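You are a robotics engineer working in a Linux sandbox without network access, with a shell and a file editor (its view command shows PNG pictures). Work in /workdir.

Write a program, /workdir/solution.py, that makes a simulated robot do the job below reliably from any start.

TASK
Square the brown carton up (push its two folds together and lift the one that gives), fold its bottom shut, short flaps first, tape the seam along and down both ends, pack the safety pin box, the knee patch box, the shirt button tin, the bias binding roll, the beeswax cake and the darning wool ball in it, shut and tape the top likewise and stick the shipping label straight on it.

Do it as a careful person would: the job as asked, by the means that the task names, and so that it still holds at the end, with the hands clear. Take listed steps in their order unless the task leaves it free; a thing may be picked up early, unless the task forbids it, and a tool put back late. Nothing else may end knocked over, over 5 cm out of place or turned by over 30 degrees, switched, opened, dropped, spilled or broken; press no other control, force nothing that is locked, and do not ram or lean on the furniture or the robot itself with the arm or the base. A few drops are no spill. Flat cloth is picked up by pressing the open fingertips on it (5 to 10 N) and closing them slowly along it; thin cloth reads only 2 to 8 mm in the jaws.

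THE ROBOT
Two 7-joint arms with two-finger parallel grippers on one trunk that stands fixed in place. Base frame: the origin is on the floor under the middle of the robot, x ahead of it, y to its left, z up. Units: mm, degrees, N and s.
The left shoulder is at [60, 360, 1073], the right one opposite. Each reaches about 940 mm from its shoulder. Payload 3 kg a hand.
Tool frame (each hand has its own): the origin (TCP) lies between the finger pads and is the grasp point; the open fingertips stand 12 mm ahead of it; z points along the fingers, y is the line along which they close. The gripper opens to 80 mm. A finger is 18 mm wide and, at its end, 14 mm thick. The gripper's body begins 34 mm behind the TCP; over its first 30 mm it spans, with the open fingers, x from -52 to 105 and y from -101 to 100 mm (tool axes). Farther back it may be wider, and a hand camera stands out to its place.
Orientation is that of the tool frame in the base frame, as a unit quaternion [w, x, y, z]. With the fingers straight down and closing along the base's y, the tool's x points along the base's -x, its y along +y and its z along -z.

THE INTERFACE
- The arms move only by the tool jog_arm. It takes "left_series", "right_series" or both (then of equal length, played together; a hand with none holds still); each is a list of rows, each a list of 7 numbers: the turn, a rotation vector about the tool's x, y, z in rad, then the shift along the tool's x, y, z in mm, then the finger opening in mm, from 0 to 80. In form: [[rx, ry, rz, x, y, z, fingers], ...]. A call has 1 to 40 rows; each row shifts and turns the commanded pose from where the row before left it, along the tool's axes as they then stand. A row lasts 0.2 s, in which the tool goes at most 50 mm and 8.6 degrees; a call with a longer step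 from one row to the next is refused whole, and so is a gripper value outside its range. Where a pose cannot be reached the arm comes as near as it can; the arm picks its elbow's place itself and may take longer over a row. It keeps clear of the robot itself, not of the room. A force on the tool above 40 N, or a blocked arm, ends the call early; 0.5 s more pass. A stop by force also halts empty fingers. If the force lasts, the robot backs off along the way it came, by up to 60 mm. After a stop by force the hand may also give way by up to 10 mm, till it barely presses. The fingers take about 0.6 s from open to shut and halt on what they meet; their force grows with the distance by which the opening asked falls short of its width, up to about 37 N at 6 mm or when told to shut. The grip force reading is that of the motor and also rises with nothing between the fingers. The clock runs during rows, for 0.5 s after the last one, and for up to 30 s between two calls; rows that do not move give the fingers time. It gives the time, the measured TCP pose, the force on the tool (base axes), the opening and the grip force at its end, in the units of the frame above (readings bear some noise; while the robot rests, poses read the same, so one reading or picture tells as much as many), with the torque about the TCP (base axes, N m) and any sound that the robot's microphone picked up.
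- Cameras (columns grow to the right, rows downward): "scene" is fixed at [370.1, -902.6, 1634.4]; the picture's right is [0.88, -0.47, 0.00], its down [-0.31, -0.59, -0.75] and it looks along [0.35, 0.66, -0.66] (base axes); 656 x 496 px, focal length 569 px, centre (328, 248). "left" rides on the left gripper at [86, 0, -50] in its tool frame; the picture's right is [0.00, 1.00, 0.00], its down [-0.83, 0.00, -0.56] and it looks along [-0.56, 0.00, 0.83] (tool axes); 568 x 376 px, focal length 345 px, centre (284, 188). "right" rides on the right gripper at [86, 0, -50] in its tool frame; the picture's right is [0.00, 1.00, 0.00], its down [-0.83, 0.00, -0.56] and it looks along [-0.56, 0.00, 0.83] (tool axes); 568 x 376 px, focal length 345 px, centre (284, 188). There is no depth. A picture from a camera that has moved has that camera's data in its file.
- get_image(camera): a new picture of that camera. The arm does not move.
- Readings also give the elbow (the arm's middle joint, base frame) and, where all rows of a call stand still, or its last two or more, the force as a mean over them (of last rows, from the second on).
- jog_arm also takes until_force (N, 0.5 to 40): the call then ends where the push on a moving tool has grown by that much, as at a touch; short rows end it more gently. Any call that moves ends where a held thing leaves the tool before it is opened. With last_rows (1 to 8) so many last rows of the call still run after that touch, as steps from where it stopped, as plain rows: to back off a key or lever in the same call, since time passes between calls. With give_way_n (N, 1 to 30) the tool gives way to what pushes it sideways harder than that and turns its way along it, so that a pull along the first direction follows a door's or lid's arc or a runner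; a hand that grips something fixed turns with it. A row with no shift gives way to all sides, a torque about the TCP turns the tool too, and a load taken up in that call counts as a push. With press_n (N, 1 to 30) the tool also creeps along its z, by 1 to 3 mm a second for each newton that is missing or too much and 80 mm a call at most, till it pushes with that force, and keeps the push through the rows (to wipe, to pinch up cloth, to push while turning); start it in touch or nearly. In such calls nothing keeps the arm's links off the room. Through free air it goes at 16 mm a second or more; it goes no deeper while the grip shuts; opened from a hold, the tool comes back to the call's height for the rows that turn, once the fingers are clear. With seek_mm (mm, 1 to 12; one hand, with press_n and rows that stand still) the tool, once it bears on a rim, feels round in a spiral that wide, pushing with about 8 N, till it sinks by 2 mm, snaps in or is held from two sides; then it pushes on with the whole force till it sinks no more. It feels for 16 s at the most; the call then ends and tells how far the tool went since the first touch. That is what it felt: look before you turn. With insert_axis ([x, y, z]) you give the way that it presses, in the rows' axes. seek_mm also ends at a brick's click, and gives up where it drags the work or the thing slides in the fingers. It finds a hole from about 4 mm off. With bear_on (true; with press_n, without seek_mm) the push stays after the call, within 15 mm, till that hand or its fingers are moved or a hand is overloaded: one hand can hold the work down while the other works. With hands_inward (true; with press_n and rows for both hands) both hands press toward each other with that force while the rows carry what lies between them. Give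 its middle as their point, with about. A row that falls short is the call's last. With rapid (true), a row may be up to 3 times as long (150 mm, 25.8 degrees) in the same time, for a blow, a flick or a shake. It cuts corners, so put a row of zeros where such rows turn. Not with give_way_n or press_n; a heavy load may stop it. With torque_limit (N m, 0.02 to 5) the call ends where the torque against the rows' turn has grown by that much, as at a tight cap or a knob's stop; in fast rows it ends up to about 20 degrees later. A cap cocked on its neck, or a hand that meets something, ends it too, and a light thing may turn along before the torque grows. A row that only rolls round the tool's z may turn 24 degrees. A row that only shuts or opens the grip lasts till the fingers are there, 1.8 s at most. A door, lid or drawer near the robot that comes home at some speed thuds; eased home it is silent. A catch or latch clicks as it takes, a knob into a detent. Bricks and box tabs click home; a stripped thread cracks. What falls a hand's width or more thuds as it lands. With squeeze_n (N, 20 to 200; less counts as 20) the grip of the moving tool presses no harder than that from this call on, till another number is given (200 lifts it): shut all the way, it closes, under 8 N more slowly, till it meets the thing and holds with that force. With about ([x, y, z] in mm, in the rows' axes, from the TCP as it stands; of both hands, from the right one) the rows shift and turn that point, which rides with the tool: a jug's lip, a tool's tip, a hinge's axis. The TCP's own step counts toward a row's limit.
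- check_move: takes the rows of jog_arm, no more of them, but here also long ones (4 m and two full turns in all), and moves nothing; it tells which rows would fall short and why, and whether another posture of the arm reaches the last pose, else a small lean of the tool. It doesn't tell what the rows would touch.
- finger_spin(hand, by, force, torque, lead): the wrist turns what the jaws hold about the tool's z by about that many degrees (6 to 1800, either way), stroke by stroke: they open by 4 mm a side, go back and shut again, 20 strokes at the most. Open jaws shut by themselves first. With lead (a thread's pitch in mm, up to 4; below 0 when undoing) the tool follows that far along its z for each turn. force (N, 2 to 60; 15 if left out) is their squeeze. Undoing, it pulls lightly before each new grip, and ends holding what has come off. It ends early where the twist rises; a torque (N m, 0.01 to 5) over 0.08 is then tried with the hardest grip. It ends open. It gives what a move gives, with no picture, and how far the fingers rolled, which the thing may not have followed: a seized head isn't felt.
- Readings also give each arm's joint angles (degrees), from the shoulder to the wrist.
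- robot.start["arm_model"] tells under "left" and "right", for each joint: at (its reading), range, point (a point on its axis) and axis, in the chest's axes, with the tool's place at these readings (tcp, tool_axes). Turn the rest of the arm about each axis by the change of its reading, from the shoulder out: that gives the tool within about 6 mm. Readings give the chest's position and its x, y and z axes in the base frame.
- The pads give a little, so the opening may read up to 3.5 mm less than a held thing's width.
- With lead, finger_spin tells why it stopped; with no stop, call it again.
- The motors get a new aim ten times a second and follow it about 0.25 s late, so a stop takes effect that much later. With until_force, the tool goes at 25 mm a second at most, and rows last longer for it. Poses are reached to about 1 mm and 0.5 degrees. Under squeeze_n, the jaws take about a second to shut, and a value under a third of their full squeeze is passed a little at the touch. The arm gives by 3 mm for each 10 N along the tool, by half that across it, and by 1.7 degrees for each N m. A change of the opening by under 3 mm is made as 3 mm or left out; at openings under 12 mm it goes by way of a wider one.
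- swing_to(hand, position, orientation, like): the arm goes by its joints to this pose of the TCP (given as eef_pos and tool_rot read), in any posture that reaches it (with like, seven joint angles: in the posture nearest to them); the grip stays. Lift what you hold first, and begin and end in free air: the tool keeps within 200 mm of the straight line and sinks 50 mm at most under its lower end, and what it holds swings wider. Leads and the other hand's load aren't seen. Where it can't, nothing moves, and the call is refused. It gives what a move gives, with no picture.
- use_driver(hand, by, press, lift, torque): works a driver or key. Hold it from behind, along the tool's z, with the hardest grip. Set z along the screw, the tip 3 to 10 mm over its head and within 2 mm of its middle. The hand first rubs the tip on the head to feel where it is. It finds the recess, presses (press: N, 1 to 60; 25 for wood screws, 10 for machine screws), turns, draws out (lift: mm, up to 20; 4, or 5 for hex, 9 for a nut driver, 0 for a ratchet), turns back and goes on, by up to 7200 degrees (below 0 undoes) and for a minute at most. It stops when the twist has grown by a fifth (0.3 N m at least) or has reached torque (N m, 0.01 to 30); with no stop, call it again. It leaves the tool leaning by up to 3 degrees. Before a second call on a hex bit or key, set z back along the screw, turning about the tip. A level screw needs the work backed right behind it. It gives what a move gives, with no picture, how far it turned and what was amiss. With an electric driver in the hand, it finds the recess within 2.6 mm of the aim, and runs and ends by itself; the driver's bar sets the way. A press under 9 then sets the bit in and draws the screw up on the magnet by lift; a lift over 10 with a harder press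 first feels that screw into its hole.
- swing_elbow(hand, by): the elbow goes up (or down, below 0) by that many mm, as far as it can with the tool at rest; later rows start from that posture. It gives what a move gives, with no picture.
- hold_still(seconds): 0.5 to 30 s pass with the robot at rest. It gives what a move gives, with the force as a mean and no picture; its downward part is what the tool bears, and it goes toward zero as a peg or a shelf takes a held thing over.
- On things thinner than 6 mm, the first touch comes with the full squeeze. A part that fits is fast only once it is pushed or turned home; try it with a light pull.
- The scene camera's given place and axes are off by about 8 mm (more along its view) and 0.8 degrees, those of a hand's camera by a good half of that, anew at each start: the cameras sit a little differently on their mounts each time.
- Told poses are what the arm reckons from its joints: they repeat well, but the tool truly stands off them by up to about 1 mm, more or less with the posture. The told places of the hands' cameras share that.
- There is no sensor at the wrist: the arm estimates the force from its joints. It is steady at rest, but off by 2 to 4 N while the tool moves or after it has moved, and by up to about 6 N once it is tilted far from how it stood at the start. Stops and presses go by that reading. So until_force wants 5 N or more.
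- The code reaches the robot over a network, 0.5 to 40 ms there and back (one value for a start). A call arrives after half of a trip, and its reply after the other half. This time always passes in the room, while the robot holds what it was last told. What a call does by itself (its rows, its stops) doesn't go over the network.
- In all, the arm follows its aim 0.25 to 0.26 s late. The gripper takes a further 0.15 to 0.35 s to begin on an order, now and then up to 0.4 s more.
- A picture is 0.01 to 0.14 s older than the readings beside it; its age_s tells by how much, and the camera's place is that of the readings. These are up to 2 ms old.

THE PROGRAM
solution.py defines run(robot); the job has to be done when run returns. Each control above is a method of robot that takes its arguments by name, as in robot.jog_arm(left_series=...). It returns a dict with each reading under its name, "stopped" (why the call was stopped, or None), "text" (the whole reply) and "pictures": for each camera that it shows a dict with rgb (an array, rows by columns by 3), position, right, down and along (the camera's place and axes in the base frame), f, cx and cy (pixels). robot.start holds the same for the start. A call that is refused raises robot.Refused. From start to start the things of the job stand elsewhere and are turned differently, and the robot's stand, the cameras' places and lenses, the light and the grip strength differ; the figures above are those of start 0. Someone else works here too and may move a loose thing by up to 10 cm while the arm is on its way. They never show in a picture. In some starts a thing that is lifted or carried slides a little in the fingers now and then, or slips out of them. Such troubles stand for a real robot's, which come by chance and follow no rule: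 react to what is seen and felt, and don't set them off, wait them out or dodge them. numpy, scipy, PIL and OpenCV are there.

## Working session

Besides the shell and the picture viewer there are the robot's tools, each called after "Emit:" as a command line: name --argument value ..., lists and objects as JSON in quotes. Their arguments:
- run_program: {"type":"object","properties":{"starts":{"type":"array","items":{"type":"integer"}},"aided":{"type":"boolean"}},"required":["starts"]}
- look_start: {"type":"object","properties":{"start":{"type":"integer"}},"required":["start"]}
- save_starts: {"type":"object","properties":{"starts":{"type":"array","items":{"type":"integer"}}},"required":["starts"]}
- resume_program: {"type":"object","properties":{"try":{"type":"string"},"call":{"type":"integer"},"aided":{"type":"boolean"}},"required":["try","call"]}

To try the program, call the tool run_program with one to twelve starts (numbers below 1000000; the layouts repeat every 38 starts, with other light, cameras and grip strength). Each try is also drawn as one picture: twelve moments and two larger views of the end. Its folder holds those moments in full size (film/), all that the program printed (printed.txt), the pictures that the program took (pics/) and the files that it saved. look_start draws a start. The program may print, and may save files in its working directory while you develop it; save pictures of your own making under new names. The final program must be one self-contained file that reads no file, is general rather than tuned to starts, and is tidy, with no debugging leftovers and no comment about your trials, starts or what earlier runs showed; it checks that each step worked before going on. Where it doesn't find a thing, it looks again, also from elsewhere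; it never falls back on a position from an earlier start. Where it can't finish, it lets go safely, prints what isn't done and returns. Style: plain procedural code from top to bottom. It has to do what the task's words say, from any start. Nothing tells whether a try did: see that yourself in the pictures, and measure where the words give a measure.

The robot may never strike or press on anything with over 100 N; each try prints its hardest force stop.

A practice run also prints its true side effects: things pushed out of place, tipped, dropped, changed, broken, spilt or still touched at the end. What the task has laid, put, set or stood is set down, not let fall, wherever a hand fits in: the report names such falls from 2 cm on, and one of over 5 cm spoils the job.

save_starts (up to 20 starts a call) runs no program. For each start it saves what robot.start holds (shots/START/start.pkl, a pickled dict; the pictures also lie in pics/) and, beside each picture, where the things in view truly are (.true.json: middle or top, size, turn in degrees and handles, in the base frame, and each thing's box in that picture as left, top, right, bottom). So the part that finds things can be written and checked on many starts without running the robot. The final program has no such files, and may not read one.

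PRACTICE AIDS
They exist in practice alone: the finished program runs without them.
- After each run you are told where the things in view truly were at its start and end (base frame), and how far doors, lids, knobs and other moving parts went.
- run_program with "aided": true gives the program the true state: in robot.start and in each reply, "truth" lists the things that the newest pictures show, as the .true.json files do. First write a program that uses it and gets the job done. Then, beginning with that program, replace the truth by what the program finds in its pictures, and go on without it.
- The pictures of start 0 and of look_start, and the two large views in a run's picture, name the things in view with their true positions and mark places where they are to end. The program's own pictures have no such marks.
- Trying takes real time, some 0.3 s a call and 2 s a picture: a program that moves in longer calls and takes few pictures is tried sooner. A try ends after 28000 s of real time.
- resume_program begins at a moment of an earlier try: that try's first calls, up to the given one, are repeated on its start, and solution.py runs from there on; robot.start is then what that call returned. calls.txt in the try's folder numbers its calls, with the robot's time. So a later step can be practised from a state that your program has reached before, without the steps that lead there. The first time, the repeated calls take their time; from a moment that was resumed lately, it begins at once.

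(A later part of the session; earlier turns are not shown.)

```bash
cd /workdir && cat -n src/d_job.py
```

```text
     1	
     2	
     3	# ---------------------------------------------------------------- squaring the carton up
     4	
     5	def clearance(points, place, low, high):
     6	    """How far the nearest of the points lies outside a rectangle given in a place's axes."""
     7	    local = (points - place[:2]) @ np.array(sides(place))[:, :2].T
     8	    return np.maximum(low - local, local - high).max(axis=1).min()
     9	
    10	
    11	def obstacles():
    12	    """Points on the outlines of the tape gun and of the tray."""
    13	    rim = [block(range(-150, 151, 10), (-100, 100), [0]), block((-150, 150), range(-100, 101, 10), [0])]
    14	    return (np.vstack(placed([GUN_ROLL, GUN_ROLLER, GUN_HANDLE], state["tape gun"]))[:, :2],
    15	            np.vstack(placed(rim, state["tray"]))[:, :2])
    16	
    17	
    18	def working_place():
    19	    """Where the carton stands between the tray and the tape gun while it is worked on."""
    20	    gun, tray = obstacles()
    21	    x = max(state["edge"] + 85, 630)
    22	    y = min(max(gun[:, 1].max() + 255, -20), tray[:, 1].min() - 145)
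    23	    return vec(x, y, np.interp(y, (-115, -40), (-10, 0)))
    24	
    25	
    26	def make_room(flat):
    27	    """Slides the flat carton to where a hand fits in beside each of its folds. Returns where it then lies."""
    28	    gun, tray = obstacles()
    29	
    30	    def free(place):
    31	        return clearance(np.vstack([gun, tray]), place, vec(-121, -185), vec(121, 185))
    32	
    33	    def merit(place):
    34	        room = min(free(place) - 4, clearance(gun, place, vec(-105, -223), vec(105, 0)),
    35	                   clearance(tray, place, vec(-36, 0), vec(36, 218)))
    36	        return min(room, 14) + 2 * min(room, 4) - abs(place[0] - home) / 20 - abs(place[2]) / 6
    37	
    38	    home = max(state["edge"] + 125, 660)
    39	    goal = max((vec(x, y, yaw) for x in np.arange(state["edge"] + 100, 760, 20) for y in range(-260, 120, 5)
    40	                for yaw in range(-30, 31, 5)), key=merit)
    41	    if merit(flat) > merit(goal) - 4:
    42	        return flat
    43	    ways = [np.vstack([np.linspace(flat, via, 12), np.linspace(via, goal, 12)[1:]])
    44	            for via in ((flat + goal) / 2, vec(*goal[:2], flat[2]), vec(*flat[:2], goal[2]))]
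    45	    way = max(ways, key=lambda places: min(8, *map(free, places[1:])))
    46	
    47	    def on_card(place, height):
    48	        return put(TIP, spot(place, 0, 0, BENCH + 7 + height), lean(heading(place[2] - (flat[2] + goal[2]) / 2), 0), 80)
    49	
    50	    swing("right", on_card(flat, 170))
    51	    move(right=[on_card(flat, 15)])
    52	    move(right=[on_card(flat, -3.5)], mm=5)
    53	    move(right=[on_card(place, -3.5) for place in way[1:]], mm=12, deg=5)
    54	    move(right=[on_card(goal, 15), on_card(goal, 170)], mm=25)
    55	    return goal
    56	
    57	
    58	def at_fixed_fold(flat, inward, height, degrees=8):
    59	    return put(TIP_EDGE, spot(flat, 0, 185 - inward, BENCH + height), lean(-sides(flat)[1], degrees), 40)
    60	
    61	
    62	def at_giving_fold(flat, inward, height):
    63	    return put(TIP_EDGE, spot(flat, 0, inward - 185, BENCH + height), lean(sides(flat)[1], -6), 40)
    64	
    65	
    66	def push_folds(flat):
    67	    """Pushes the folds together, lifts the one that gives until the walls stand square, and eases off."""
    68	    def opened(angle, squeeze=0):
    69	        slide = np.interp(angle, (30, 75), (0, 120))
    70	        return (at_fixed_fold(flat, slide, np.interp(angle, (30, 45), (2.8, 9)), np.interp(angle, (45, 80), (8, 28))),
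    71	                at_giving_fold(flat, 148 - 150 * cos(angle) - slide + squeeze, 150 * sin(angle) - 7))
    72	
    73	    move([at_fixed_fold(flat, -12, 40)], [at_giving_fold(flat, -12, 40)])
    74	    move([at_fixed_fold(flat, -10, 2.8)], [at_giving_fold(flat, -10, 1)], mm=12)
    75	    move([at_fixed_fold(flat, 2.5, 2.8)], [at_giving_fold(flat, 2.5, 1), at_giving_fold(flat, 2.5, 10.5)], mm=3)
    76	    move([at_fixed_fold(flat, 9, 2.8)], [at_giving_fold(flat, 10, 10.5)], mm=2)
    77	    move(*zip(opened(10, 8), opened(15, 4), opened(20, 1)), mm=4)
    78	    move(*zip(*[opened(angle) for angle in (*range(25, 90, 5), *range(90, 39, -5))]), mm=10)
    79	    move([opened(40)[0]], [opened(40, -25)[1]], mm=4)
    80	    move([at_fixed_fold(flat, -15, 50), at_fixed_fold(flat, -15, 200)], [at_giving_fold(flat, -30, 130), at_giving_fold(flat, -30, 220)])
    81	
    82	
    83	def square_up(flat):
    84	    """Opens the flat carton into a sleeve. Returns where it lies and the angle that its walls keep."""
    85	    for attempt in range(4):
    86	        if attempt < 3:
    87	            flat = make_room(flat)
    88	        swing("right", at_giving_fold(flat, -15, 170))
    89	        swing("left", at_fixed_fold(flat, -15, 170))
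    90	        seen, _ = find_carton(flat, "flat", HANDS)
    91	        settled, flat = np.abs(seen - flat).max() < 8, seen
    92	        if settled or attempt == 3:
    93	            push_folds(flat)
    94	            flat, shear = find_carton(flat, "lying", HANDS)
    95	            if shear > 20:
    96	                return flat, shear
    97	        park("left")
    98	    raise Trouble("the carton did not open")
    99	
   100	
   101	def flap_grip(place, tilt):
   102	    """The right hand's orientation for a long flap that points at the robot, dipped by tilt."""
   103	    across, along = sides(place)
   104	    return axes(across * cos(tilt) - Z * sin(tilt), -along)
   105	
   106	
   107	def pinch(hand, what):
   108	    fingers(hand, 0, squeeze_n=200)
   109	    need(1.5 < gap(hand) < 7, f"the fingers did not get {what}")
   110	
   111	
   112	def stand_on_end(flat, shear, box):
   113	    """Takes the lying sleeve by its upper bottom flap and stands it at the working place, bottom up."""
   114	    across = sides(flat)[0]
   115	    flap = spot(flat, -109, 75 - 75 * cos(shear), BENCH + 5 + 150 * sin(shear))
   116	    end = spot(box, 154 * sin(shear) - 77, -75 * cos(shear), BENCH + 231)
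   117	    park("left")
   118	    swing("right", (flap - across * 50 + Z * 150, flap_grip(flat, 50)), -30)
   119	    move(right=[(flap - across * 45 + Z * 20, flap_grip(flat, 32), 60)])
   120	    move(right=[(flap + Z * 3, flap_grip(flat, 32))], mm=10)
   121	    pinch("right", "the bottom flap")
   122	    move(right=[(flap + Z * 60 + across * 10, flap_grip(flat, 45)), (flap + Z * 150 + across * 50, flap_grip(flat, 70)),
   123	                (end + Z * 70, flap_grip(box, 95)), (end + Z * 20, flap_grip(box, 95))], mm=15, deg=4)
   124	    move(right=[(end, flap_grip(box, 95))], mm=5)
   125	    fingers("right", 30)
   126	    move(right=[(end + Z * 100, flap_grip(box, 90))])
   127	
   128	
   129	def on_near_flap(box, z, height=0.0):
   130	    """The left hand's pose for pinching the long flap on the robot's side."""
   131	    return spot(box, -77, 48, z + 64 + height), lean(-sides(box)[1], 0)
   132	
   133	
   134	def take_near_flap(box, hinge):
   135	    swing("left", on_near_flap(box, hinge, 100))
   136	    move(left=[(*on_near_flap(box, hinge, 40), 56)])
   137	    move(left=[on_near_flap(box, hinge)], mm=12)
   138	    pinch("left", "the long flap")
   139	
   140	
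   141	def push_square(box, shear):
   142	    """Swings the standing sleeve's right wall round to a right angle while the left hand holds the near wall."""
   143	    across, along = sides(box)
   144	
   145	    def at_wall(angle, off, height=55, degrees=0):
   146	        wall = across * sin(angle) - along * cos(angle)
   147	        outside = np.cross(wall, Z)
   148	        return put(TIP, spot(box, -75, -110, BOTTOM_HINGE + height) + wall * 75 + outside * off, lean(-outside, degrees), 60)
   149	
   150	    swing("right", at_wall(shear, 45, 150))
   151	    move(right=[at_wall(shear, 45), at_wall(shear, 25)])
   152	    move(right=[at_wall(angle, 12) for angle in np.linspace(shear + 4, 90, 10)] + [at_wall(90, 10, 52, 30)], mm=8)
   153	
   154	
   155	# ---------------------------------------------------------------- folding flaps
   156	
   157	def on_flap(hinge, inward, angle, radius, R, opening, finger=TIP, card=3.5):
   158	    """Fingertips against the outside of a flap that leans inward by an angle."""
   159	    outside = Z * sin(angle) - inward * cos(angle)
   160	    touch = hinge + (inward * sin(angle) + Z * cos(angle)) * radius + outside * (card + 9 * abs(R[:, 0] @ outside))
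   161	    return put(finger, touch, R, opening)
   162	
   163	
   164	def behind_flap(hinge, inward, angle, radius, opening):
   165	    """Leaning fingers outside a flap; one that is bent far out rests its edge on them."""
   166	    if angle >= -35:
   167	        return on_flap(hinge, inward, angle, radius, lean(inward, 35), opening)
   168	    edge = hinge + (inward * sin(angle) + Z * cos(angle)) * 75 + (Z * sin(angle) - inward * cos(angle)) * 3.5
   169	    return put((-9, 0, radius - 63), edge, lean(inward, 35), opening)
   170	
   171	
   172	def astride_flap(hinge, inward, angle, radius, R):
   173	    """Open fingers on both sides of a flap, the outer one pushing it inward with its pad."""
   174	    finger = TIP - R.T @ inward * 40
   175	    if angle >= 0:
   176	        return on_flap(hinge, inward, angle, radius, R, 80, finger)
   177	    return put(finger - vec(0, 0, 15), hinge + inward * (75 * sin(angle) - 3.5) + Z * 75 * cos(angle), R, 80)
   178	
   179	
   180	def bear_down(hand, newtons):
   181	    """Lowers a hand until it presses with that force."""
   182	    for _ in range(14):
   183	        missing = newtons - force(hand)[2]
   184	        if missing < 1.5:
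   185	            return
   186	        move(**{hand: [shifted(aim(hand), -Z * min(missing / 3.5, 4))]})
   187	    raise Trouble("the hand found nothing to hold down")
   188	
   189	
   190	def fold_shut(box, hinge, splay):
   191	    """Folds the short flaps and then the long ones. The left hand begins on the near flap and ends holding the seam down."""
   192	    across, along = sides(box)
   193	
   194	    def at(a, b, h):
   195	        return spot(box, b, a, hinge + h)
   196	
   197	    def on_right_flap(a, h):
   198	        return put(TIP, at(a, 0, h), lean(along, 47), 60)
   199	
   200	    def on_near_end(angle, back=0):
   201	        fold = turn(along, angle)
   202	        return at(0, -75.25, 4) + fold @ (Z * 56 - along * (97 + back) - across * 1.75), fold @ lean(along, 70)
   203	
   204	    def on_far_flap(angle, a=10, degrees=20):
   205	        return astride_flap(at(a, 75.25, 4), -across, angle, 60, lean(-along, degrees))
   206	
   207	    def on_seam(h, opening):
   208	        return put(TIP, at(75, 0, h), lean(-along, 3), opening)
   209	
   210	    move(right=[behind_flap(at(-110, 0, 0), along, angle, 55, 60) for angle in range(-splay, 6, 5)]
   211	         + [on_right_flap(-95, 48), on_right_flap(-91, 30), on_right_flap(-88, 9)], mm=6)
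   212	    fingers("left", 30)
   213	    way = [astride_flap(at(110, 42, 0), -along, angle, 60 + max(0, angle) / 10, lean(-across, 5))
   214	           for angle in (-splay - 10, *range(-splay, 91, 5))]
   215	    move(left=[at_height(aim("left"), hinge + 135), at_height(way[0], hinge + 135), way[0]])
   216	    move(left=way[1:], mm=6)
   217	
   218	    move(right=[on_right_flap(-100, 20), on_right_flap(-150, 40)], mm=10)
   219	    move(right=[(*on_near_end(-8, 45), 50), on_near_end(-8)], mm=15)
   220	    pinch("right", "the near long flap")
   221	    move(right=[on_near_end(angle) for angle in range(-5, 61, 5)], mm=8, deg=5)
   222	    move(left=[at_height(aim("left"), hinge + 116)], mm=15)
   223	    move(left=[at_height(on_far_flap(-20), hinge + 116), on_far_flap(-20)])
   224	    move(left=[on_far_flap(angle) for angle in (*range(-10, 51, 10), 58)] + [on_far_flap(58, 75, 3), on_seam(39, 44)], mm=7)
   225	    fingers("right", 14)
   226	    move(right=[on_near_end(60, 50), (at(-300, -50, 170), lean(along, 20), 80)], mm=20)
   227	    move(left=[on_seam(14, 40), on_seam(8, 40)], mm=4)
   228	    bear_down("left", 14)
   229	
   230	
   231	def splay_flaps(box, outward, reach, hinge, degrees):
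   232	    """Bends a pair of opposite flaps far outward, so that they stay out of the way."""
   233	    def inside(hand, angle):
   234	        out = outward * SIDE[hand]
   235	        R = lean(-out, np.interp(angle, (60, 120), (20, 0)))
   236	        return on_flap(spot(box, 0, 0, hinge) + out * reach, out, angle, 58, R, 40, card=0)
   237	
   238	    for hand in ("right", "left"):
   239	        swing(hand, at_height(inside(hand, -10), 1130), -15)
   240	    move(*[[at_height(inside(hand, -10), 1075), inside(hand, -10)] for hand in HANDS], mm=18)
   241	    angles = [*range(0, degrees, 10), *range(degrees, degrees // 2 - 11, -10)]
   242	    move(*[[inside(hand, angle) for angle in angles] for hand in HANDS], mm=8, deg=4)
   243	    move(*[[at_height(aim(hand), 1130)] for hand in HANDS])
   244	
   245	
   246	def raise_long_flaps(box):
   247	    """Bends the splayed long flaps back until they stand nearly upright."""
   248	    def outside(hand, angle, off=0):
   249	        out = sides(box)[0] * SIDE[hand]
   250	        return shifted(behind_flap(spot(box, 0, 0, TOP_HINGE + 4) + out * 75.25, -out, angle, 60, 40), out * off)
   251	
   252	    for hand in ("right", "left"):
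   253	        swing(hand, at_height(outside(hand, -80, 25), 1130), -15)
   254	    move(*[[outside(hand, -80, 25)] for hand in HANDS], mm=20)
   255	    move(*[[outside(hand, angle) for angle in (*range(-80, 20, 10), *range(20, -31, -10))] for hand in HANDS], mm=9)
   256	    move(*[[at_height(aim(hand), 1130)] for hand in HANDS])
   257	
   258	
   259	# ---------------------------------------------------------------- turning the carton
   260	
   261	def drag_round(box, goal, lift):
   262	    """Turns the upright carton on the bench by its near long flap, which the left hand then still holds."""
   263	    take_near_flap(box, TOP_HINGE)
   264	    move(left=[on_near_flap(place, TOP_HINGE, lift) for place in np.linspace(box, goal, 9)] + [on_near_flap(goal, TOP_HINGE)],
   265	         mm=10, deg=4)
   266	
   267	
   268	def tip_over(box, goal):
   269	    """Clamps the taped carton between both hands and lays it on its side, the open end toward the robot."""
   270	    def on_end(hand, place, roll, off, b, z):
   271	        out = sides(place)[1] * SIDE[hand]
   272	        return put(TIP, spot(place, b, 0, z) + out * (113.5 + off), turn(sides(place)[1], roll) @ axes(-out, -Z), 30)
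   273	
   274	    def both(*stages, **options):
   275	        move(*[[on_end(hand, *stage) for stage in stages] for hand in HANDS], **options)
   276	
   277	    for hand in ("right", "left"):
   278	        swing(hand, on_end(hand, box, 125, 40, -48, 1150), -10)
   279	    both((box, 125, 40, -48, 1100), (box, 125, 20, -48, 1016))
   280	    both((box, 125, -7, -48, 1016), mm=3)
   281	    both((box, 125, -7, -48, 1066), mm=10)
   282	    both(*[(box + (goal - box) * k, 125 + 90 * k, -7, 117 * k - 48, 1066) for k in np.linspace(0, 1, 10)[1:]], deg=5)
   283	    both((goal, 215, -7, 69, 1007), mm=8)
   284	    both((goal, 215, 20, 69, 1007), mm=5)
   285	    both((goal, 215, 40, 69, 1150))
   286	    return vec(*spot(goal, 54, 0, 0)[:2], goal[2])
   287	
   288	
   289	def set_upright(side, box):
   290	    """Takes the carton that lies on its side by the upper long flap and stands it at the working place."""
   291	    across = sides(side)[0]
   292	    flap, end = spot(side, -100, 0, BENCH + 155.5), spot(box, 77, 0, BENCH + 149)
   293	    park("left")
   294	    swing("right", (flap - across * 70 + Z * 110, flap_grip(side, 35)), -30)
   295	    move(right=[(flap - across * 60, flap_grip(side, 0), 50)])
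   296	    move(right=[(flap, flap_grip(side, 0))], mm=12)
   297	    pinch("right", "the top flap")
   298	    move(right=[(flap + Z * 40 + across * 20, flap_grip(side, 10)), (flap + Z * 70 + across * 70, flap_grip(side, 45)),
   299	                (end + Z * 32, flap_grip(box, 93))], mm=15, deg=4)
   300	    move(right=[(end, flap_grip(box, 90))], mm=5)
   301	    fingers("right", 30)
   302	    move(right=[at_height(aim("right"), 1130)])
   303	
   304	
   305	# ---------------------------------------------------------------- taping
   306	
   307	def on_handle(gun, height=0.0):
   308	    return spot(gun, -45, -18, BENCH + 43.5 + height), lean(heading(gun[2]), 0)
   309	
   310	
   311	def take_gun():
   312	    swing("right", on_handle(state["tape gun"], 190))
   313	    find_again("tape gun", "right")
   314	    move(right=[(*on_handle(state["tape gun"], 70), 50)])
   315	    move(right=[on_handle(state["tape gun"])], mm=15)
   316	    fingers("right", 0, squeeze_n=200)
   317	    need(18 < gap("right") < 26, "the fingers did not get the tape gun")
   318	    state["holding"] = "gun"
   319	    move(right=[on_handle(state["tape gun"], 30), on_handle(state["tape gun"], 300)], mm=25)
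   320	
   321	
   322	def put_gun_back():
   323	    swing("right", on_handle(state["tape gun"], 300))
   324	    move(right=[on_handle(state["tape gun"], 20)], mm=25)
   325	    move(right=[on_handle(state["tape gun"])], mm=5)
   326	    fingers("right", 50)
   327	    state["holding"] = None
   328	    move(right=[on_handle(state["tape gun"], 250)])
   329	
   330	
   331	def tape_seam(box, top):
   332	    """Runs the tape up the right wall, along the seam and down the left wall. The left hand begins on the seam."""
   333	    across, along = sides(box)
   334	
   335	    def roller(a, h, pitch):
   336	        return put(ROLLER, spot(box, 0, a, top + h), axes(across, along * cos(pitch) + Z * sin(pitch)))
   337	
   338	    def anchor(h):
   339	        return put(TIP_EDGE, spot(box, 0, -80, top + h), lean(across, 20), 20)
   340	
   341	    take_gun()
   342	    swing("right", roller(-300, 110, 85), -55)
   343	    move(right=[roller(-200, 4, 85), roller(-150, -48, 85)], mm=25)
   344	    move(right=[roller(-128, -48, 85)], mm=6)
   345	    move(right=[roller(-120, -48, 85)], mm=3)
   346	    move(right=[roller(-120, 0, 85)] + [roller(-110.5 - 10 * cos(t), 3 + 10 * sin(t), 85) for t in (30, 60, 90)]
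   347	         + [roller(-80, 12.5, 80)], mm=5)
   348	    need(heard("rip"), "the tape did not take on the right wall")
   349	
   350	    move(left=[shifted(aim("left"), Z * 40)], mm=10)
   351	    move(left=[(vec(600, 450, 1230), aim("left")[1])])
   352	    swing("left", (vec(580, 500, 1250), lean(X, 25)), 15)
   353	    move(right=[roller(-60, 12, 70), roller(0, 11, 55), roller(100, 10, 35)], mm=10)
   354	    need(heard("rip"), "the tape did not run along the seam")
   355	
   356	    move(right=[roller(100, 25, 30)], deg=4)
   357	    set_elbow("right", 80)
   358	    move(right=[roller(108, 11, 10)], deg=4)
   359	    crossing = [(vec(580, 500, 1250), lean(X, 25)), (spot(box, -40, 275, top + 275), lean(X, 25)),
   360	                (spot(box, -20, 35, top + 245), lean(X, 25)), anchor(120)]
   361	    move(left=crossing[1:] + [anchor(20)])
   362	    move(left=[anchor(1)], mm=5)
   363	    bear_down("left", 14)
   364	    move(right=[roller(112.5 + 13 * sin(t), 12 * cos(t) - 1, 20) for t in (0, 30, 60, 90)] + [roller(120, -4, 20)], mm=3)
   365	    move(right=[roller(120, -52, 20)], mm=4)
   366	    need(heard("rip"), "the tape did not take on the left wall")
   367	    for pitch in range(36, 61, 6):
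   368	        move(right=[roller(120, -52, pitch)], deg=2)
   369	        if heard("snap"):
   370	            break
   371	    need(heard("snap"), "the tape was not cut")
   372	    move(right=[roller(140, -52, 40), roller(145, 0, 20)], mm=8)
   373	    move(left=[anchor(20)], mm=8)
   374	    move(left=crossing[::-1])
   375	    move(right=[roller(140, 60, 20)])
   376	    set_elbow("right", -40)
   377	    move(right=[roller(0, 80, 45), roller(-230, 110, 85)])
   378	    put_gun_back()
   379	
   380	
   381	# ---------------------------------------------------------------- packing
   382	
   383	def item_grip(name, place):
   384	    """The level direction and the lean with which the left hand takes an item, and the item's width that way."""
   385	    grips = []
   386	    for offset, width in ITEMS[name]["grips"]:
   387	        toward = heading(place[2] + offset)
   388	        for degrees in (23, 26, 29, 32, 35):
   389	            wrist = spot(place, 0, 0, TRAY_FLOOR + 20) - lean(toward, degrees)[:, 2] * 207
   390	            excess = max(0, np.linalg.norm(wrist - vec(60, 360, 1073)) - 785)
   391	            grips.append((excess + degrees + width / 2 + abs(wrap(yaw_of(toward) + 15)) / 9, degrees, width, toward))
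   392	    return min(grips, key=lambda grip: grip[0])[1:]
   393	
   394	
   395	def pack(box):
   396	    """Sets the items down in the carton in two stacks, one on each side of its middle line."""
   397	    across = sides(box)[0]
   398	    level = {1: BENCH + 3.5, -1: BENCH + 3.5}
   399	    park("right")
   400	    for name, item in ITEMS.items():
   401	        side, held_at = item["stack"], min(item["height"] - 3, 22)
   402	
   403	        def on_item(place, height):
   404	            return spot(place, 0, 0, TRAY_FLOOR + held_at + height), lean(toward, degrees, 1), min(width + 20, 80)
   405	
   406	        def in_carton(z):
   407	            return spot(box, 35 * side, 0, z), lean(across * side, degrees, 1)
   408	
   409	        place = state[name]
   410	        degrees, width, toward = item_grip(name, place)
   411	        swing("left", on_item(place, 200))
   412	        place = find_again(name, "left")
   413	        degrees, width, toward = item_grip(name, place)
   414	        move(left=[on_item(place, 70)])
   415	        move(left=[on_item(place, 0)], mm=15)
   416	        fingers("left", 0, squeeze_n=20)
   417	        need(abs(gap("left") - width) < 9, f"the fingers did not get the {name}")
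   418	        move(left=[on_item(place, 30)[:2], on_item(place, 200)[:2]], mm=25)
   419	        swing("left", in_carton(1110))
   420	        move(left=[in_carton(level[side] + held_at + 16)], mm=25)
   421	        move(left=[in_carton(level[side] + held_at - 1)], mm=5, until_force=6)
   422	        fingers("left", min(width + 10, 80))
   423	        move(left=[in_carton(1120)], mm=20)
   424	        level[side] += item["height"]
   425	
   426	
   427	# ---------------------------------------------------------------- labelling
   428	
   429	def label_grip(toward, tilt):
   430	    return axes(toward * cos(tilt) - Z * sin(tilt), np.cross(toward, Z))
   431	
   432	
   433	def take_label():
   434	    """Pinches the label's overhanging end and peels it off the feeder."""
   435	    swing("right", viewpoint(spot(state["label"], 0, 0, LABEL_LEVEL), 260, label_grip(heading(state["label"][2]), 75)))
   436	    label = find_again("label", "right")
   437	
   438	    def at_end(inward, height, tilt=35):
   439	        return spot(label, inward - 57, 0, LABEL_LEVEL + height), label_grip(heading(label[2]), tilt)
   440	
   441	    swing("right", at_end(-50, 110, 50), -20)
   442	    move(right=[(*at_end(-25, 14), 36)], mm=20)
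   443	    move(right=[at_end(6, 7)], mm=6)
   444	    fingers("right", 0, squeeze_n=200)
   445	    need(0.2 < gap("right") < 3, "the fingers did not get the label")
   446	    move(right=[at_end(6, 20)], mm=4)
   447	    move(right=[at_end(-10, 50, 30)], mm=6)
   448	    move(right=[at_end(-20, 200)], mm=20)
   449	
   450	
   451	def stick_label(box):
   452	    """Lays the label along the top, holds its far end with the left hand, lets go and presses it on."""
   453	    along = sides(box)[1]
   454	
   455	    def holding(a, h, tilt):
   456	        return spot(box, 0, a, TOP + h), label_grip(along, tilt)
   457	
   458	    def pressing(a, h):
   459	        return put(TIP_EDGE, spot(box, 0, a, TOP + h), lean(-along, 25), 30)
   460	
   461	    swing("right", holding(-20, 180, 35))
   462	    move(right=[holding(-20, 120, 35)], mm=20)
   463	    move(right=[holding(-15, 85, 35), holding(-30, 55, 42), holding(-42, 28, 50)], mm=6)
   464	    swing("left", pressing(110, 170))
   465	    move(left=[pressing(48, 60), pressing(48, 8)])
   466	    move(left=[pressing(48, -2.5)], mm=3)
   467	    fingers("right", 16)
   468	    move(right=[holding(-75, 28, 50)], mm=4)
   469	    move(right=[holding(-130, 60, 50), holding(-250, 200, 60)], mm=20)
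   470	    move(left=[pressing(a, h) for a in (48, 20, -8, -32, -50) for h in (8, -2.5, 8)], mm=5)
   471	    move(left=[pressing(0, 60), pressing(100, 200)])
   472	
   473	
   474	# ---------------------------------------------------------------- the job
   475	
   476	def do_job():
   477	    flat = survey()
   478	    work = working_place()
   479	    flat, shear = square_up(flat)
   480	    stand_on_end(flat, shear, work)
   481	    box, shear = look_at_carton(work, "sleeve", HANDS)
   482	    take_near_flap(box, BOTTOM_HINGE)
   483	    push_square(box, shear)
   484	    fold_shut(box, BOTTOM_HINGE, 5)
   485	    box, _ = look_at_carton(box, "bottom up", ["right"])
   486	    tape_seam(box, BOTTOM)
   487	
   488	    box, _ = look_at_carton(box, "bottom up", HANDS)
   489	    side, _ = look_at_carton(tip_over(box, work), "on its side", HANDS)
   490	    set_upright(side, work)
   491	    box, _ = look_at_carton(work, "open", HANDS)
   492	    splay_flaps(box, sides(box)[1], 110, TOP_HINGE, 100)
   493	    state["flaps"][1::2] = -45
   494	    box, _ = look_at_carton(box, "open", HANDS)
   495	    turned = vec(*work[:2], 60)
   496	    drag_round(box, turned, 8)
   497	    fingers("left", 30)
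   498	    move(left=[at_height(aim("left"), 1130)])
   499	    box, _ = look_at_carton(turned, "open", HANDS)
   500	    splay_flaps(box, sides(box)[0], 75.25, TOP_HINGE + 4, 150)
   501	    state["flaps"][::2] = -70
   502	    box, _ = look_at_carton(box, "open", HANDS)
   503	    pack(box)
   504	
   505	    box, _ = look_at_carton(box, "open", HANDS)
   506	    raise_long_flaps(box)
   507	    state["flaps"][::2] = -10
   508	    box, _ = look_at_carton(box, "open", HANDS)
   509	    drag_round(box, work, 1)
   510	    box, _ = look_at_carton(work, "open", ["right"])
   511	    start = shifted(behind_flap(spot(box, 0, -110, TOP_HINGE), sides(box)[1], -60, 55, 60), -sides(box)[1] * 20)
   512	    swing("right", at_height(start, 1130))
   513	    move(right=[start])
   514	    fold_shut(box, TOP_HINGE, 55)
   515	    box, _ = look_at_carton(box, "shut", ["right"])
   516	    tape_seam(box, TOP)
   517	
   518	    box, _ = look_at_carton(box, "shut", HANDS)
   519	    park("left")
   520	    take_label()
   521	    stick_label(box)
   522	    look_at_carton(box, "shut", HANDS)
   523	    for hand in HANDS:
   524	        park(hand)
```

```bash
cd /workdir && cat dev/dry.py dev/tv.py dev/kin.py dev/caps.py dev/views.py; cat lg.sh mk.sh crop.sh two.sh; cat src/dev_survey.py; ls runs | tail -30
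```

```text
import sys, glob, pickle, time; sys.path.insert(0, '/workdir/dev')
import kin, caps as CP, layouts as LY
exec("".join(open('/workdir/src/' + f).read() for f in ('a_core.py', 'b_vision.py', 'c_find.py', 'd_job.py')))
np.set_printoptions(precision=0, suppress=True, linewidth=200)
def grid(xs, ys, zs): return block(np.linspace(*xs), np.linspace(*ys), np.linspace(*zs))
HANDPTS = np.vstack([grid((-18, 18, 2), (-101, 101, 9), (-107, -34, 3)), grid((-52, -27, 2), (-20, 20, 2), (-80, -44, 2)), block([72], (-13, 13), (-49, -81)), block([105], (-13, 13), (-62, -81))])
GUNPTS = np.vstack([GUN_ROLL[::2], GUN_ROLLER[::2], GUN_HANDLE]); GUNPTS = np.column_stack([-45 - GUNPTS[:, 0], GUNPTS[:, 1] + 18, 43.5 - GUNPTS[:, 2]])
def layout(s):
    T = LY.things(s)
    for f in glob.glob(f'/workdir/runs/0[67]*_start{s}/truth.pkl'): T.update(pickle.load(open(f, 'rb')))
    return T
class Fake:
    Refused = RuntimeError
    def __init__(self, s, T):
        self.start = pickle.load(open('/workdir/shots/0/start.pkl', 'rb')); self.s = s; self.T = T; self.log = {}
        self.q = {h: np.array(self.start[h + '_joint angles']) for h in HANDS}; self.cmd = {h: kin.fk(h, self.q[h])[:2] for h in HANDS}; self.g = {h: 80 for h in HANDS}
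        self.obs = {n: (vec(*t['centre'][:2], t['yaw']), np.array(t['size'][:2]) / 2, t['centre'][2] + t['size'][2] / 2) for n, t in T.items() if 'size' in t and 'carton' not in n and 'gun' not in n and n != 'shipping label'}
        g = T['teal tape gun']; g = vec(*g['centre'][:2], g['yaw'])
        for n, (x, y, hx, hy, top) in {'gun roll': (36.6, 9, 54, 54, 938), 'gun handle': (-94, -18, 60, 11, 927), 'gun nose': (115, -25, 38, 38, 935)}.items(): self.obs[n] = (vec(*spot(g, x, y, 0)[:2], g[2]), vec(hx, hy), top)
    def who(self):
        f = sys._getframe(1); w = []
        while f:
            if f.f_code.co_filename == '<string>' and f.f_code.co_name not in ('move', 'swing', 'fingers', 'park', 'both', 'set_elbow', '<listcomp>'): w.append(f"{f.f_code.co_name}:{f.f_lineno - OFF}")
            f = f.f_back
        return w[0] + '@' + w[-1].split(':')[1]
    def note(self, kind, v, extra=''):
        k = (self.w, kind)
        if k not in self.log or v < self.log[k][0]: self.log[k] = (v, extra)
    def judge(self, moving):
        gun = state.get('holding') == 'gun'
        C = {h: CP.caps(h, self.q[h], gun and h == 'right') for h in HANDS}
        d, a, b = CP.clear(C['left'], C['right'], True); self.note('arms', d + 5, a + '/' + b)
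        for h in moving:
            r = kin.M[h]['range']; sl = np.minimum(self.q[h] - r[:, 0], r[:, 1] - self.q[h]); self.note('slack ' + h[0], sl.min() * 2, f'j{sl.argmin() + 1} {self.q[h]}')
            p, R = self.cmd[h]; P, rad, nm = CP.pts({k: v for k, v in C[h].items() if k not in ('body', 'cam', 'fing', 'handle', 'roll')})
            H = np.vstack([HANDPTS] + ([GUNPTS] if gun and h == 'right' and R[2, 2] > -.95 else [])); P = np.vstack([P, p + H @ R.T]); rad = np.r_[rad, np.zeros(len(H))]; nm = np.r_[nm, ['hand'] * len(HANDPTS), ['gun'] * (len(H) - len(HANDPTS))]
            z = np.where(P[:, 0] + rad > state.get('edge', 0), P[:, 2] - rad - BENCH, 999); self.note('obs ' + h[0], z.min(), 'bench/' + nm[z.argmin()])
            for n, (pl, half, top) in self.obs.items():
                if 'gun' in n and (gun or 'gun' in self.w) or n == state.get('item') or n in state.get('gone', ()): continue
                L = (P[:, :2] - pl[:2]) @ np.array(sides(pl))[:, :2].T
                hd = np.linalg.norm(L, axis=1) - half[0] if n == 'gun roll' or half[0] == half[1] else np.linalg.norm(np.maximum(np.abs(L) - half, 0), axis=1) + np.minimum((np.abs(L) - half).max(1), 0)
                vz = P[:, 2] - top; dd = np.where((hd > 0) & (vz > 0), np.hypot(hd, vz), np.maximum(hd, vz)) - rad; self.note('obs ' + h[0], dd.min(), n + '/' + nm[dd.argmin()])
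    def reply(self):
        r = {'stopped': None, 'text': ''}
        for h in HANDS:
            x, y, z, w = Rotation.from_matrix(self.cmd[h][1]).as_quat()
            r.update({h + '_eef_pos': self.cmd[h][0], h + '_tool_rot': [w, x, y, z], h + '_ft_force': [0, 0, 14], h + '_finger_gap': self.g[h], h + '_joint angles': self.q[h]})
        return r
    def jog_arm(self, **kw):
        self.w = self.who(); hs = [h for h in HANDS if h + '_series' in kw]; n = len(kw[hs[0] + '_series'])
        for i in range(n):
            for h in hs:
                row = kw[h + '_series'][i]; p, R = self.cmd[h]; self.cmd[h] = p + R @ row[3:6], R @ Rotation.from_rotvec(row[:3]).as_matrix(); self.g[h] = row[6]
                self.q[h], e, a = kin.ik(h, *self.cmd[h], self.q[h], 25, 1.0); self.note('REACH ' + h[0], 20 - 10 * max(e, a), str(self.q[h]))
            if i % 3 == 0 or i == n - 1: self.judge(hs)
        if VERB and any(v in self.w for v in VERB): print('  ', self.w, *[f"{h[0]} {self.cmd[h][0]} q{self.q[h]} e{arm_shape(h, self.q[h])[2]:.0f}" for h in hs])
        return self.reply()
    def swing_to(self, hand, position, orientation, like):
        self.w = self.who(); w, x, y, z = orientation; self.cmd[hand] = np.array(position), Rotation.from_quat([x, y, z, w]).as_matrix()
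        self.q[hand], e, a = kin.ik(hand, *self.cmd[hand], like); self.note('REACH ' + hand[0], 20 - 10 * max(e, a), str(self.q[hand])); self.judge([hand])
        if VERB and any(v in self.w for v in VERB): print('  ', self.w, 'swing', hand[0], self.cmd[hand][0], self.q[hand], round(arm_shape(hand, self.q[hand])[2]))
        return self.reply()
OFF = sum(len(open('/workdir/src/' + f).readlines()) for f in ('a_core.py', 'b_vision.py', 'c_find.py'))
def need(c, why):
    if not c and 'posture' in why: r = state['robot']; r.w = r.who(); r.note('REACH posture', -99)
def heard(s): return True
def photo(h): return None
def find_carton(guess, form, hands): return np.array(guess, float), {'flat': 2, 'lying': 32, 'sleeve': 32}.get(form, 90)
def find_again(name, hand):
    if name in ITEMS: state['gone'] = state.get('gone', ()) + (name,)
    return state[name]
def survey():
    T = state['robot'].T
    for n, m in (('tray', 'order tray'), ('tape gun', 'teal tape gun'), ('label', 'shipping label'), *[(i, i) for i in ITEMS]): state[n] = vec(*T[m]['centre'][:2], T[m]['yaw'] + 90 * (n == 'label'))
    c = T['brown carton']; c = vec(*c['centre'][:2], c['yaw']); g = T['teal tape gun']['centre'][0]
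    state['edge'] = EDGE.get(state['robot'].s, round((g - 190) / 50) * 50 + 5)
    for h in HANDS: park(h)
    return vec(*spot(c, 75, 0, 0)[:2], c[2] + 90)
EDGE = pickle.load(open('/workdir/dev/edges.pkl', 'rb')) if glob.glob('/workdir/dev/edges.pkl') else {}
def one(s):
    T = layout(s)
    if any(n not in T for n in ('teal tape gun', 'order tray', 'brown carton', 'shipping label', *ITEMS)): return s, {}
    r = Fake(s, T); begin(r); do_job(); return s, r.log
if __name__ == '__main__':
    from multiprocessing import Pool
    starts = eval(sys.argv[1]); limit = float(sys.argv[2]); VERB = sys.argv[3:]; out = {}
    for s, lg in Pool(2).map(one, starts):
        for k, (v, extra) in lg.items(): out.setdefault(k, []).append((v, s, extra))
    for k, L in out.items():
        bad = sorted(x for x in L if x[0] < limit)
        if bad: print(f"{k[0]:26s}{k[1]:9s} {bad[0][0]:5.0f} {bad[0][2]}  {len(bad)}: {[b[1] for b in bad[:5]]}")
import sys, time; sys.path.insert(0, '/workdir/dev')
from views import *
exec(open('/workdir/src/a_core.py').read() + open('/workdir/src/b_vision.py').read())
np.set_printoptions(precision=1, suppress=True, linewidth=200)
def getviews(run):
    ds = [load(f) for f in sorted(glob.glob(run + '/views/*.pkl'))]; ds = [d for d in ds if d['hand'] != 'scene']
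    for d in ds: d['view'] = coloured(d['view'], d['reading'].get(d['hand'] + '_finger_gap', 80))
    return ds
def true_place(T, name):
    t = T[{'tray': 'order tray', 'tape gun': 'teal tape gun', 'label': 'shipping label', 'flat carton': 'brown carton'}.get(name, name)]
    p = vec(*t['centre'][:2], t['yaw'])
    if name == 'flat carton': p = vec(*spot(p, 75, 0, 0)[:2], p[2] + 90)
    if name == 'label': p[2] += 90
    return p
def err(p, T, name):
    if p is None: return None
    d = p[:3] - true_place(T, name); d[2] = wrap(d[2], THINGS[name][2]) if THINGS[name][2] > 1 else 0; return d
def draw(view, parts, colour):
    im = view['rgb'].copy(); w, n, pts = silhouette(view, parts); off = edge_offsets(view, colour, pts, n, 3)
    for p, o in zip(pts, off): cv2.circle(im, (int(p[0] + .5), int(p[1] + .5)), 1, (0, 0, 255) if abs(o) < 2 else (255, 0, 0), -1)
    return im
if __name__ == '__main__':
    E = {}
    for run in sorted(glob.glob('/workdir/runs/' + sys.argv[1])):
        T = pickle.load(open(run + '/truth.pkl', 'rb')); V = [d['view'] for d in getviews(run)]
        state['mount'] = {h: np.zeros(6) for h in HANDS}; t0 = time.time()
        g = best_match('flat carton', V[:2]); g[2] = true_place(T, 'flat carton')[2] + err(g, T, 'flat carton')[2]
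        x, share = fit_shape(lambda x: placed(carton_parts('flat', x[3], [0] * 4), x), 'brown', np.r_[g, 2], (10, 10, 5, .5), V[2:8], True)
        s = f"{run[-7:]} flat {err(x, T, 'flat carton')} {x[3]:.1f} {share:.2f} {time.time() - t0:.1f}s"; E.setdefault('flat', []).append(err(x, T, 'flat carton'))
        for name in list(THINGS)[:-1]:
            for tag, views in (('far', V[:2]), ('near', {'tape gun': V[8:9], 'label': V[9:10], 'knee patch box': V[10:11]}.get(name, V[10:12]))):
                if not views or name == 'tray' and tag == 'near': continue
                e = err(find_in(name, views), T, name)
                if e is None or np.abs(e).max() > 5: s += f" | {name} {tag} {e}"
                else: E.setdefault(name + ' ' + tag, []).append(e)
        print(s)
    for k, v in E.items(): print(f"{k:24s}", len(v), np.mean(v, 0), np.std(v, 0), np.abs(v).max(0))
import math, pickle
import numpy as np
from scipy.spatial.transform import Rotation as Rot
_st = pickle.load(open('/workdir/shots/0/start.pkl','rb'))
MODEL = _st['arm_model']; CHEST = np.array([0,0,1073.0])
M = {h: {k: np.array(v, float) for k, v in MODEL[h].items()} for h in MODEL}
for h in M:
    M[h]['axis'] /= np.linalg.norm(M[h]['axis'], axis=1)[:, None]
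    a = M[h]['axis']
    M[h]['K'] = np.array([[[0,-v[2],v[1]],[v[2],0,-v[0]],[-v[1],v[0],0]] for v in a])
    M[h]['KK'] = M[h]['K'] @ M[h]['K']
def fk(h, q):
    m = M[h]; d = np.radians(q - m['at'])
    Rs = np.eye(3) + np.sin(d)[:,None,None]*m['K'] + (1-np.cos(d))[:,None,None]*m['KK']
    R = np.eye(3); t = CHEST.copy(); P = np.empty((7,3)); A = np.empty((7,3))
    for i in range(7):
        P[i] = R @ m['point'][i] + t; A[i] = R @ m['axis'][i]
        R = R @ Rs[i]; t = P[i] - R @ m['point'][i]
    return R @ m['tcp'] + t, R @ m['tool_axes'].T, P, A
def rotvec(E):
    v = np.array([E[2,1]-E[1,2], E[0,2]-E[2,0], E[1,0]-E[0,1]])/2
    s = np.linalg.norm(v); c = (np.trace(E)-1)/2
    if s < 1e-6: return v if c > 0 else Rot.from_matrix(E).as_rotvec()
    return v/s*math.atan2(s,c)
def ik(h, p, R, q0, iters=60, margin=3.0, centre=0.0):
    m = M[h]; lo = m['range'][:,0]+margin; hi = m['range'][:,1]-margin
    q = np.clip(np.array(q0,float), lo, hi); mid = (lo+hi)/2
    for it in range(iters):
        t, T, P, A = fk(h, q)
        e = np.r_[(p-t)/300, rotvec(R @ T.T)]
        n = np.linalg.norm(e)
        if n < 5e-4 and (centre == 0 or it > 15): break
        J = np.vstack([np.cross(A, t-P).T/300, A.T])
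        if n > 0.4: e = e*0.4/n
        free = np.ones(7)
        for _ in range(2):
            Jf = J*free
            Ji = Jf.T @ np.linalg.inv(Jf @ Jf.T + 1e-3*np.eye(6))
            dq = Ji @ e
            if centre and it < iters - 8:
                g = -centre*free*((q-mid)/(hi-lo)*2)**5
                dq += g - Ji @ (Jf @ g)
            qn = q + np.degrees(dq)
            bad = ((qn < lo) & (q <= lo+1e-6)) | ((qn > hi) & (q >= hi-1e-6))
            if not bad.any(): break
            free[bad] = 0
        q = np.clip(qn, lo, hi)
    t, T, P, A = fk(h, q)
    return q, np.linalg.norm(p-t), math.degrees(np.linalg.norm(rotvec(R @ T.T)))
HOME = {h: M[h]['at'].copy() for h in M}
def slack(h, q):
    r = M[h]['range']; return float(np.minimum(q-r[:,0], r[:,1]-q).min())
def ik_any(h, p, R, n=12, seed=0):
    rng = np.random.default_rng(seed); out = []
    r = M[h]['range']
    for i in range(n):
        q0 = HOME[h] if i == 0 else HOME[h] + rng.normal(0, 1, 7)*[50,30,60,30,70,40,90]
        q, e, a = ik(h, p, R, q0, centre=0.3)
        if e < 1 and a < 0.5: out.append(q)
    return out
if __name__ == '__main__':
    import time
    for h in M:
        print(h, fk(h, np.zeros(7))[2].round(0), fk(h, np.zeros(7))[3].round(2), fk(h, np.zeros(7))[0], fk(h, np.zeros(7))[1].round(2))
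    t, T, P, A = fk('right', np.array([3.4, 53.0, 1.0, 24.5, 1.1, 126.9, 4.5])); print(t, Rot.from_matrix(T).as_quat(), P[3])
    t0=time.time(); print(ik('right', np.array([700,-100,900.]), np.diag([-1.,1,-1]), HOME['right']), time.time()-t0)
from kin import *
exec(open('/workdir/dev/lib0.py').read())
def caps(h, q, gun=False):
    t, T, P, A = fk(h, q); L = lambda *v: t + T @ vec(*v)
    S_, E, W = P[1], P[3], P[5]
    up = A[2] * np.sign(A[2] @ (E - S_)); fo = A[4] * np.sign(A[4] @ (W - E)); s = -A[5]
    E = E - A[3] * ((E - S_) @ A[3]); W = P[4] + fo * ((W - P[4]) @ fo); S_ = vec(60, 360 if h == 'left' else -360, 1073)
    out = {'upper': (S_, S_ + up * 250, 62), 'upper2': (S_ + up * 250, E, 58), 'elbow': (E - A[3] * 55, E + A[3] * 55, 58), 'fore0': (E, W - fo * 310, 58), 'fore1': (W - fo * 310, W - fo * 220, 57),
           'fore2': (W - fo * 210 + s * 45, W - fo * 50 + s * 85, 32), 'wrist': (W - s * 10, W + s * 75, 52), 'link6': (W, L(0, 0, -207), 48),
           'link7': (L(0, 0, -245), L(0, 0, -135), 45), 'body': (L(0, -75, -68), L(0, 75, -68), 33), 'cam': (L(20, 0, -85), L(90, 0, -65), 24), 'fing': (L(0, -40, -10), L(0, 40, -10), 18)}
    if gun: out.update(handle=(L(95, 0, 14), L(-180, -30, 14), 22), roll=(L(-80, 26, 14), L(-80, 26, 15), 58))
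    return out
_s = np.linspace(0, 1, 12)[:, None]
def pts(c):
    return np.concatenate([a + (b - a) * _s for a, b, r in c.values()]), np.repeat([r for a, b, r in c.values()], 12), np.repeat(list(c), 12)
def clear(A, B, name=False):
    p, r, n = pts(A); q, s, m = pts(B)
    D = np.linalg.norm(p[:, None] - q[None], axis=2) - r[:, None] - s[None]
    i, j = np.unravel_index(D.argmin(), D.shape)
    return (round(D[i, j]), str(n[i]), str(m[j])) if name else D[i, j]
if __name__ == '__main__':
    import vis, glob
    for run, ns in (('030', (93, 95, 96, 97, 98)), ('031', (104, 105)), ('058', range(264, 280)), ('041', (149,))):
        st = pickle.load(open(f'../runs/{run}_start8/states.pkl', 'rb'))
        for n in ns:
            if n in st:
                r = pickle.loads(st[n])[2]; q = {h: np.array(r[h + '_joint angles']) for h in HANDS}
                print(run, n, clear(caps('left', q['left']), caps('right', q['right']), True), r['right_ft_force'], 'leant' in r['text'], 'meet' in r['text'])
    st = pickle.load(open(f'../runs/058_start8/states.pkl', 'rb')); r = pickle.loads(st[max(st)])[2]
    c = vis.load(sorted(glob.glob('../runs/058_start8/pics/*_scene.png'))[-1]); im = cv2.resize(c['rgb'], None, fx=2, fy=2); ov = im.copy()
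    for h, col in (('left', (255, 0, 0)), ('right', (0, 0, 255))):
        p, rr, n = pts(caps(h, np.array(r[h + '_joint angles']), h == 'right'))
        for x, k in zip(p[::2], rr[::2]):
            d = (x - c['position']) @ c['along']; u = vis.project(c, x) * 2
            cv2.circle(ov, (int(u[0]), int(u[1])), int(2 * k * c['f'] / d), col, 1)
    vis.save((im * .5 + ov * .5).astype(np.uint8)[:800, :900], '/tmp/m.png')
import pickle, glob, sys, cv2, numpy as np
def load(f):
    d = pickle.load(open(f, 'rb')); p = d['pic']
    p['rgb'] = cv2.imdecode(np.frombuffer(p['png'], np.uint8), 1)[..., ::-1].copy()
    d['view'] = {**{k: np.asarray(v) for k, v in p.items() if k != 'png'}, 'hand': d['hand']}
    return d
def sheet(ims, cols=3, scale=1.0, path='/tmp/m.png'):
    h, w = int(376 * scale), int(568 * scale)
    ims = [cv2.resize(i, (w, h), interpolation=cv2.INTER_AREA) for i in ims]
    ims += [np.zeros_like(ims[0])] * (-len(ims) % cols)
    cv2.imwrite(path, np.vstack([np.hstack(ims[i:i + cols]) for i in range(0, len(ims), cols)])[..., ::-1])
if __name__ == '__main__':
    run = glob.glob(f'/workdir/runs/{sys.argv[1]}*')[0]; want = [int(v) for v in sys.argv[4:]]
    ds = [load(f) for f in sorted(glob.glob(run + '/views/*.pkl')) if not want or int(f[-7:-4]) in want]
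    sheet([cv2.putText(d['view']['rgb'].copy(), str(d['n']), (5, 25), 0, .8, (255, 0, 255), 2) for d in ds], int(sys.argv[2]), float(sys.argv[3]))
#!/bin/bash
cd /workdir; d=$(ls -d runs/* | sort -V | tail -${1:-1} | head -1); echo $d $(date +%H:%M); cut -c1-${2:-260} $d/log.txt; tail -5 $d/printed.txt
#!/bin/bash
cd /workdir/dev; cat "$@" > /workdir/solution.py; python3 -m py_compile /workdir/solution.py && echo built
#!/bin/bash
# crop.sh cam n x0 y0 x1 y1 scale : last n pictures of the last run, cropped
cd /workdir; d=$(ls -d runs/* | sort -V | tail -${R:-1} | head -1)
python3 - "$d" "$@" <<'PY'
import sys, glob
from PIL import Image, ImageDraw
d, cam, n = sys.argv[1], sys.argv[2], int(sys.argv[3]); box = tuple(map(int, sys.argv[4:8])); sc = float(sys.argv[8]); cols = int(sys.argv[9]) if len(sys.argv) > 9 else 2
fs = sorted(glob.glob(f'{d}/pics/*_{cam}.png'))[-n:]
w, h = int((box[2]-box[0])*sc), int((box[3]-box[1])*sc); cols = min(cols, len(fs))
W = Image.new('RGB', (w*cols, h*((len(fs)+cols-1)//cols)))
for k, f in enumerate(fs):
    i = Image.open(f).convert('RGB').crop(box).resize((w, h), Image.LANCZOS); ImageDraw.Draw(i).text((2, 2), f.split('/')[-1], fill='yellow'); W.paste(i, (k % cols*w, k//cols*h))
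W.save('/tmp/m.png')
PY
#!/bin/bash
python3 -c "
from PIL import Image
a=Image.open('/tmp/a.png');b=Image.open('/tmp/m.png');W=Image.new('RGB',(max(a.width,b.width),a.height+b.height));W.paste(a,(0,0));W.paste(b,(0,a.height));W.save('/tmp/m.png')"
def run(robot):
    robot = Spy(robot); begin(robot); T = DEV["truth"]
    try:
        for hand, target in (("right", vec(660, -400, BENCH)), ("left", vec(700, 270, BENCH))):
            swing(hand, viewpoint(target, 480, lean(X, 34, 1))); photo(hand)
        park("right")
        c = T["brown carton"]; mid = spot((*c["centre"][:2], c["yaw"]), 75, 0, BENCH)
        for hand in HANDS:
            for R in (lean(X, 34, 1), lean(-Y * SIDE[hand], 10), lean(X, 0)):
                swing(hand, viewpoint(mid, 420, R)); photo(hand)
            park(hand)
        g = T["teal tape gun"]; d = heading(g["yaw"])
        swing("right", viewpoint(vec(*g["centre"]), 330, lean(d, 0))); photo("right")
        g = T["shipping label"]; d = heading(g["yaw"] + 90)
        swing("right", viewpoint(vec(*g["centre"]), 260, axes(d * cos(75) - Z * sin(75), np.cross(d, Z)))); photo("right")
        for name in ("knee patch box", "bias binding roll"):
            g = T[name]; swing("left", (vec(*g["centre"][:2], 1080), lean(heading(wrap(g["yaw"], 180)), 28, 1))); photo("left")
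    except Trouble as t: log("TROUBLE", t)
    pickle.dump(DEV["truth"], open("truth.pkl", "wb"))
049_start8
050_start8
051_start8
052_start8
053_start8
054_start8
055_start8
056_start8
057_start8
058_start8
059_start8
060_start8
061_start8
062_start8
063_start8
064_start8
065_start0
065_start1
066_start10
066_start11
066_start12
066_start13
066_start2
066_start3
066_start4
066_start5
066_start6
066_start7
066_start8
066_start9
```

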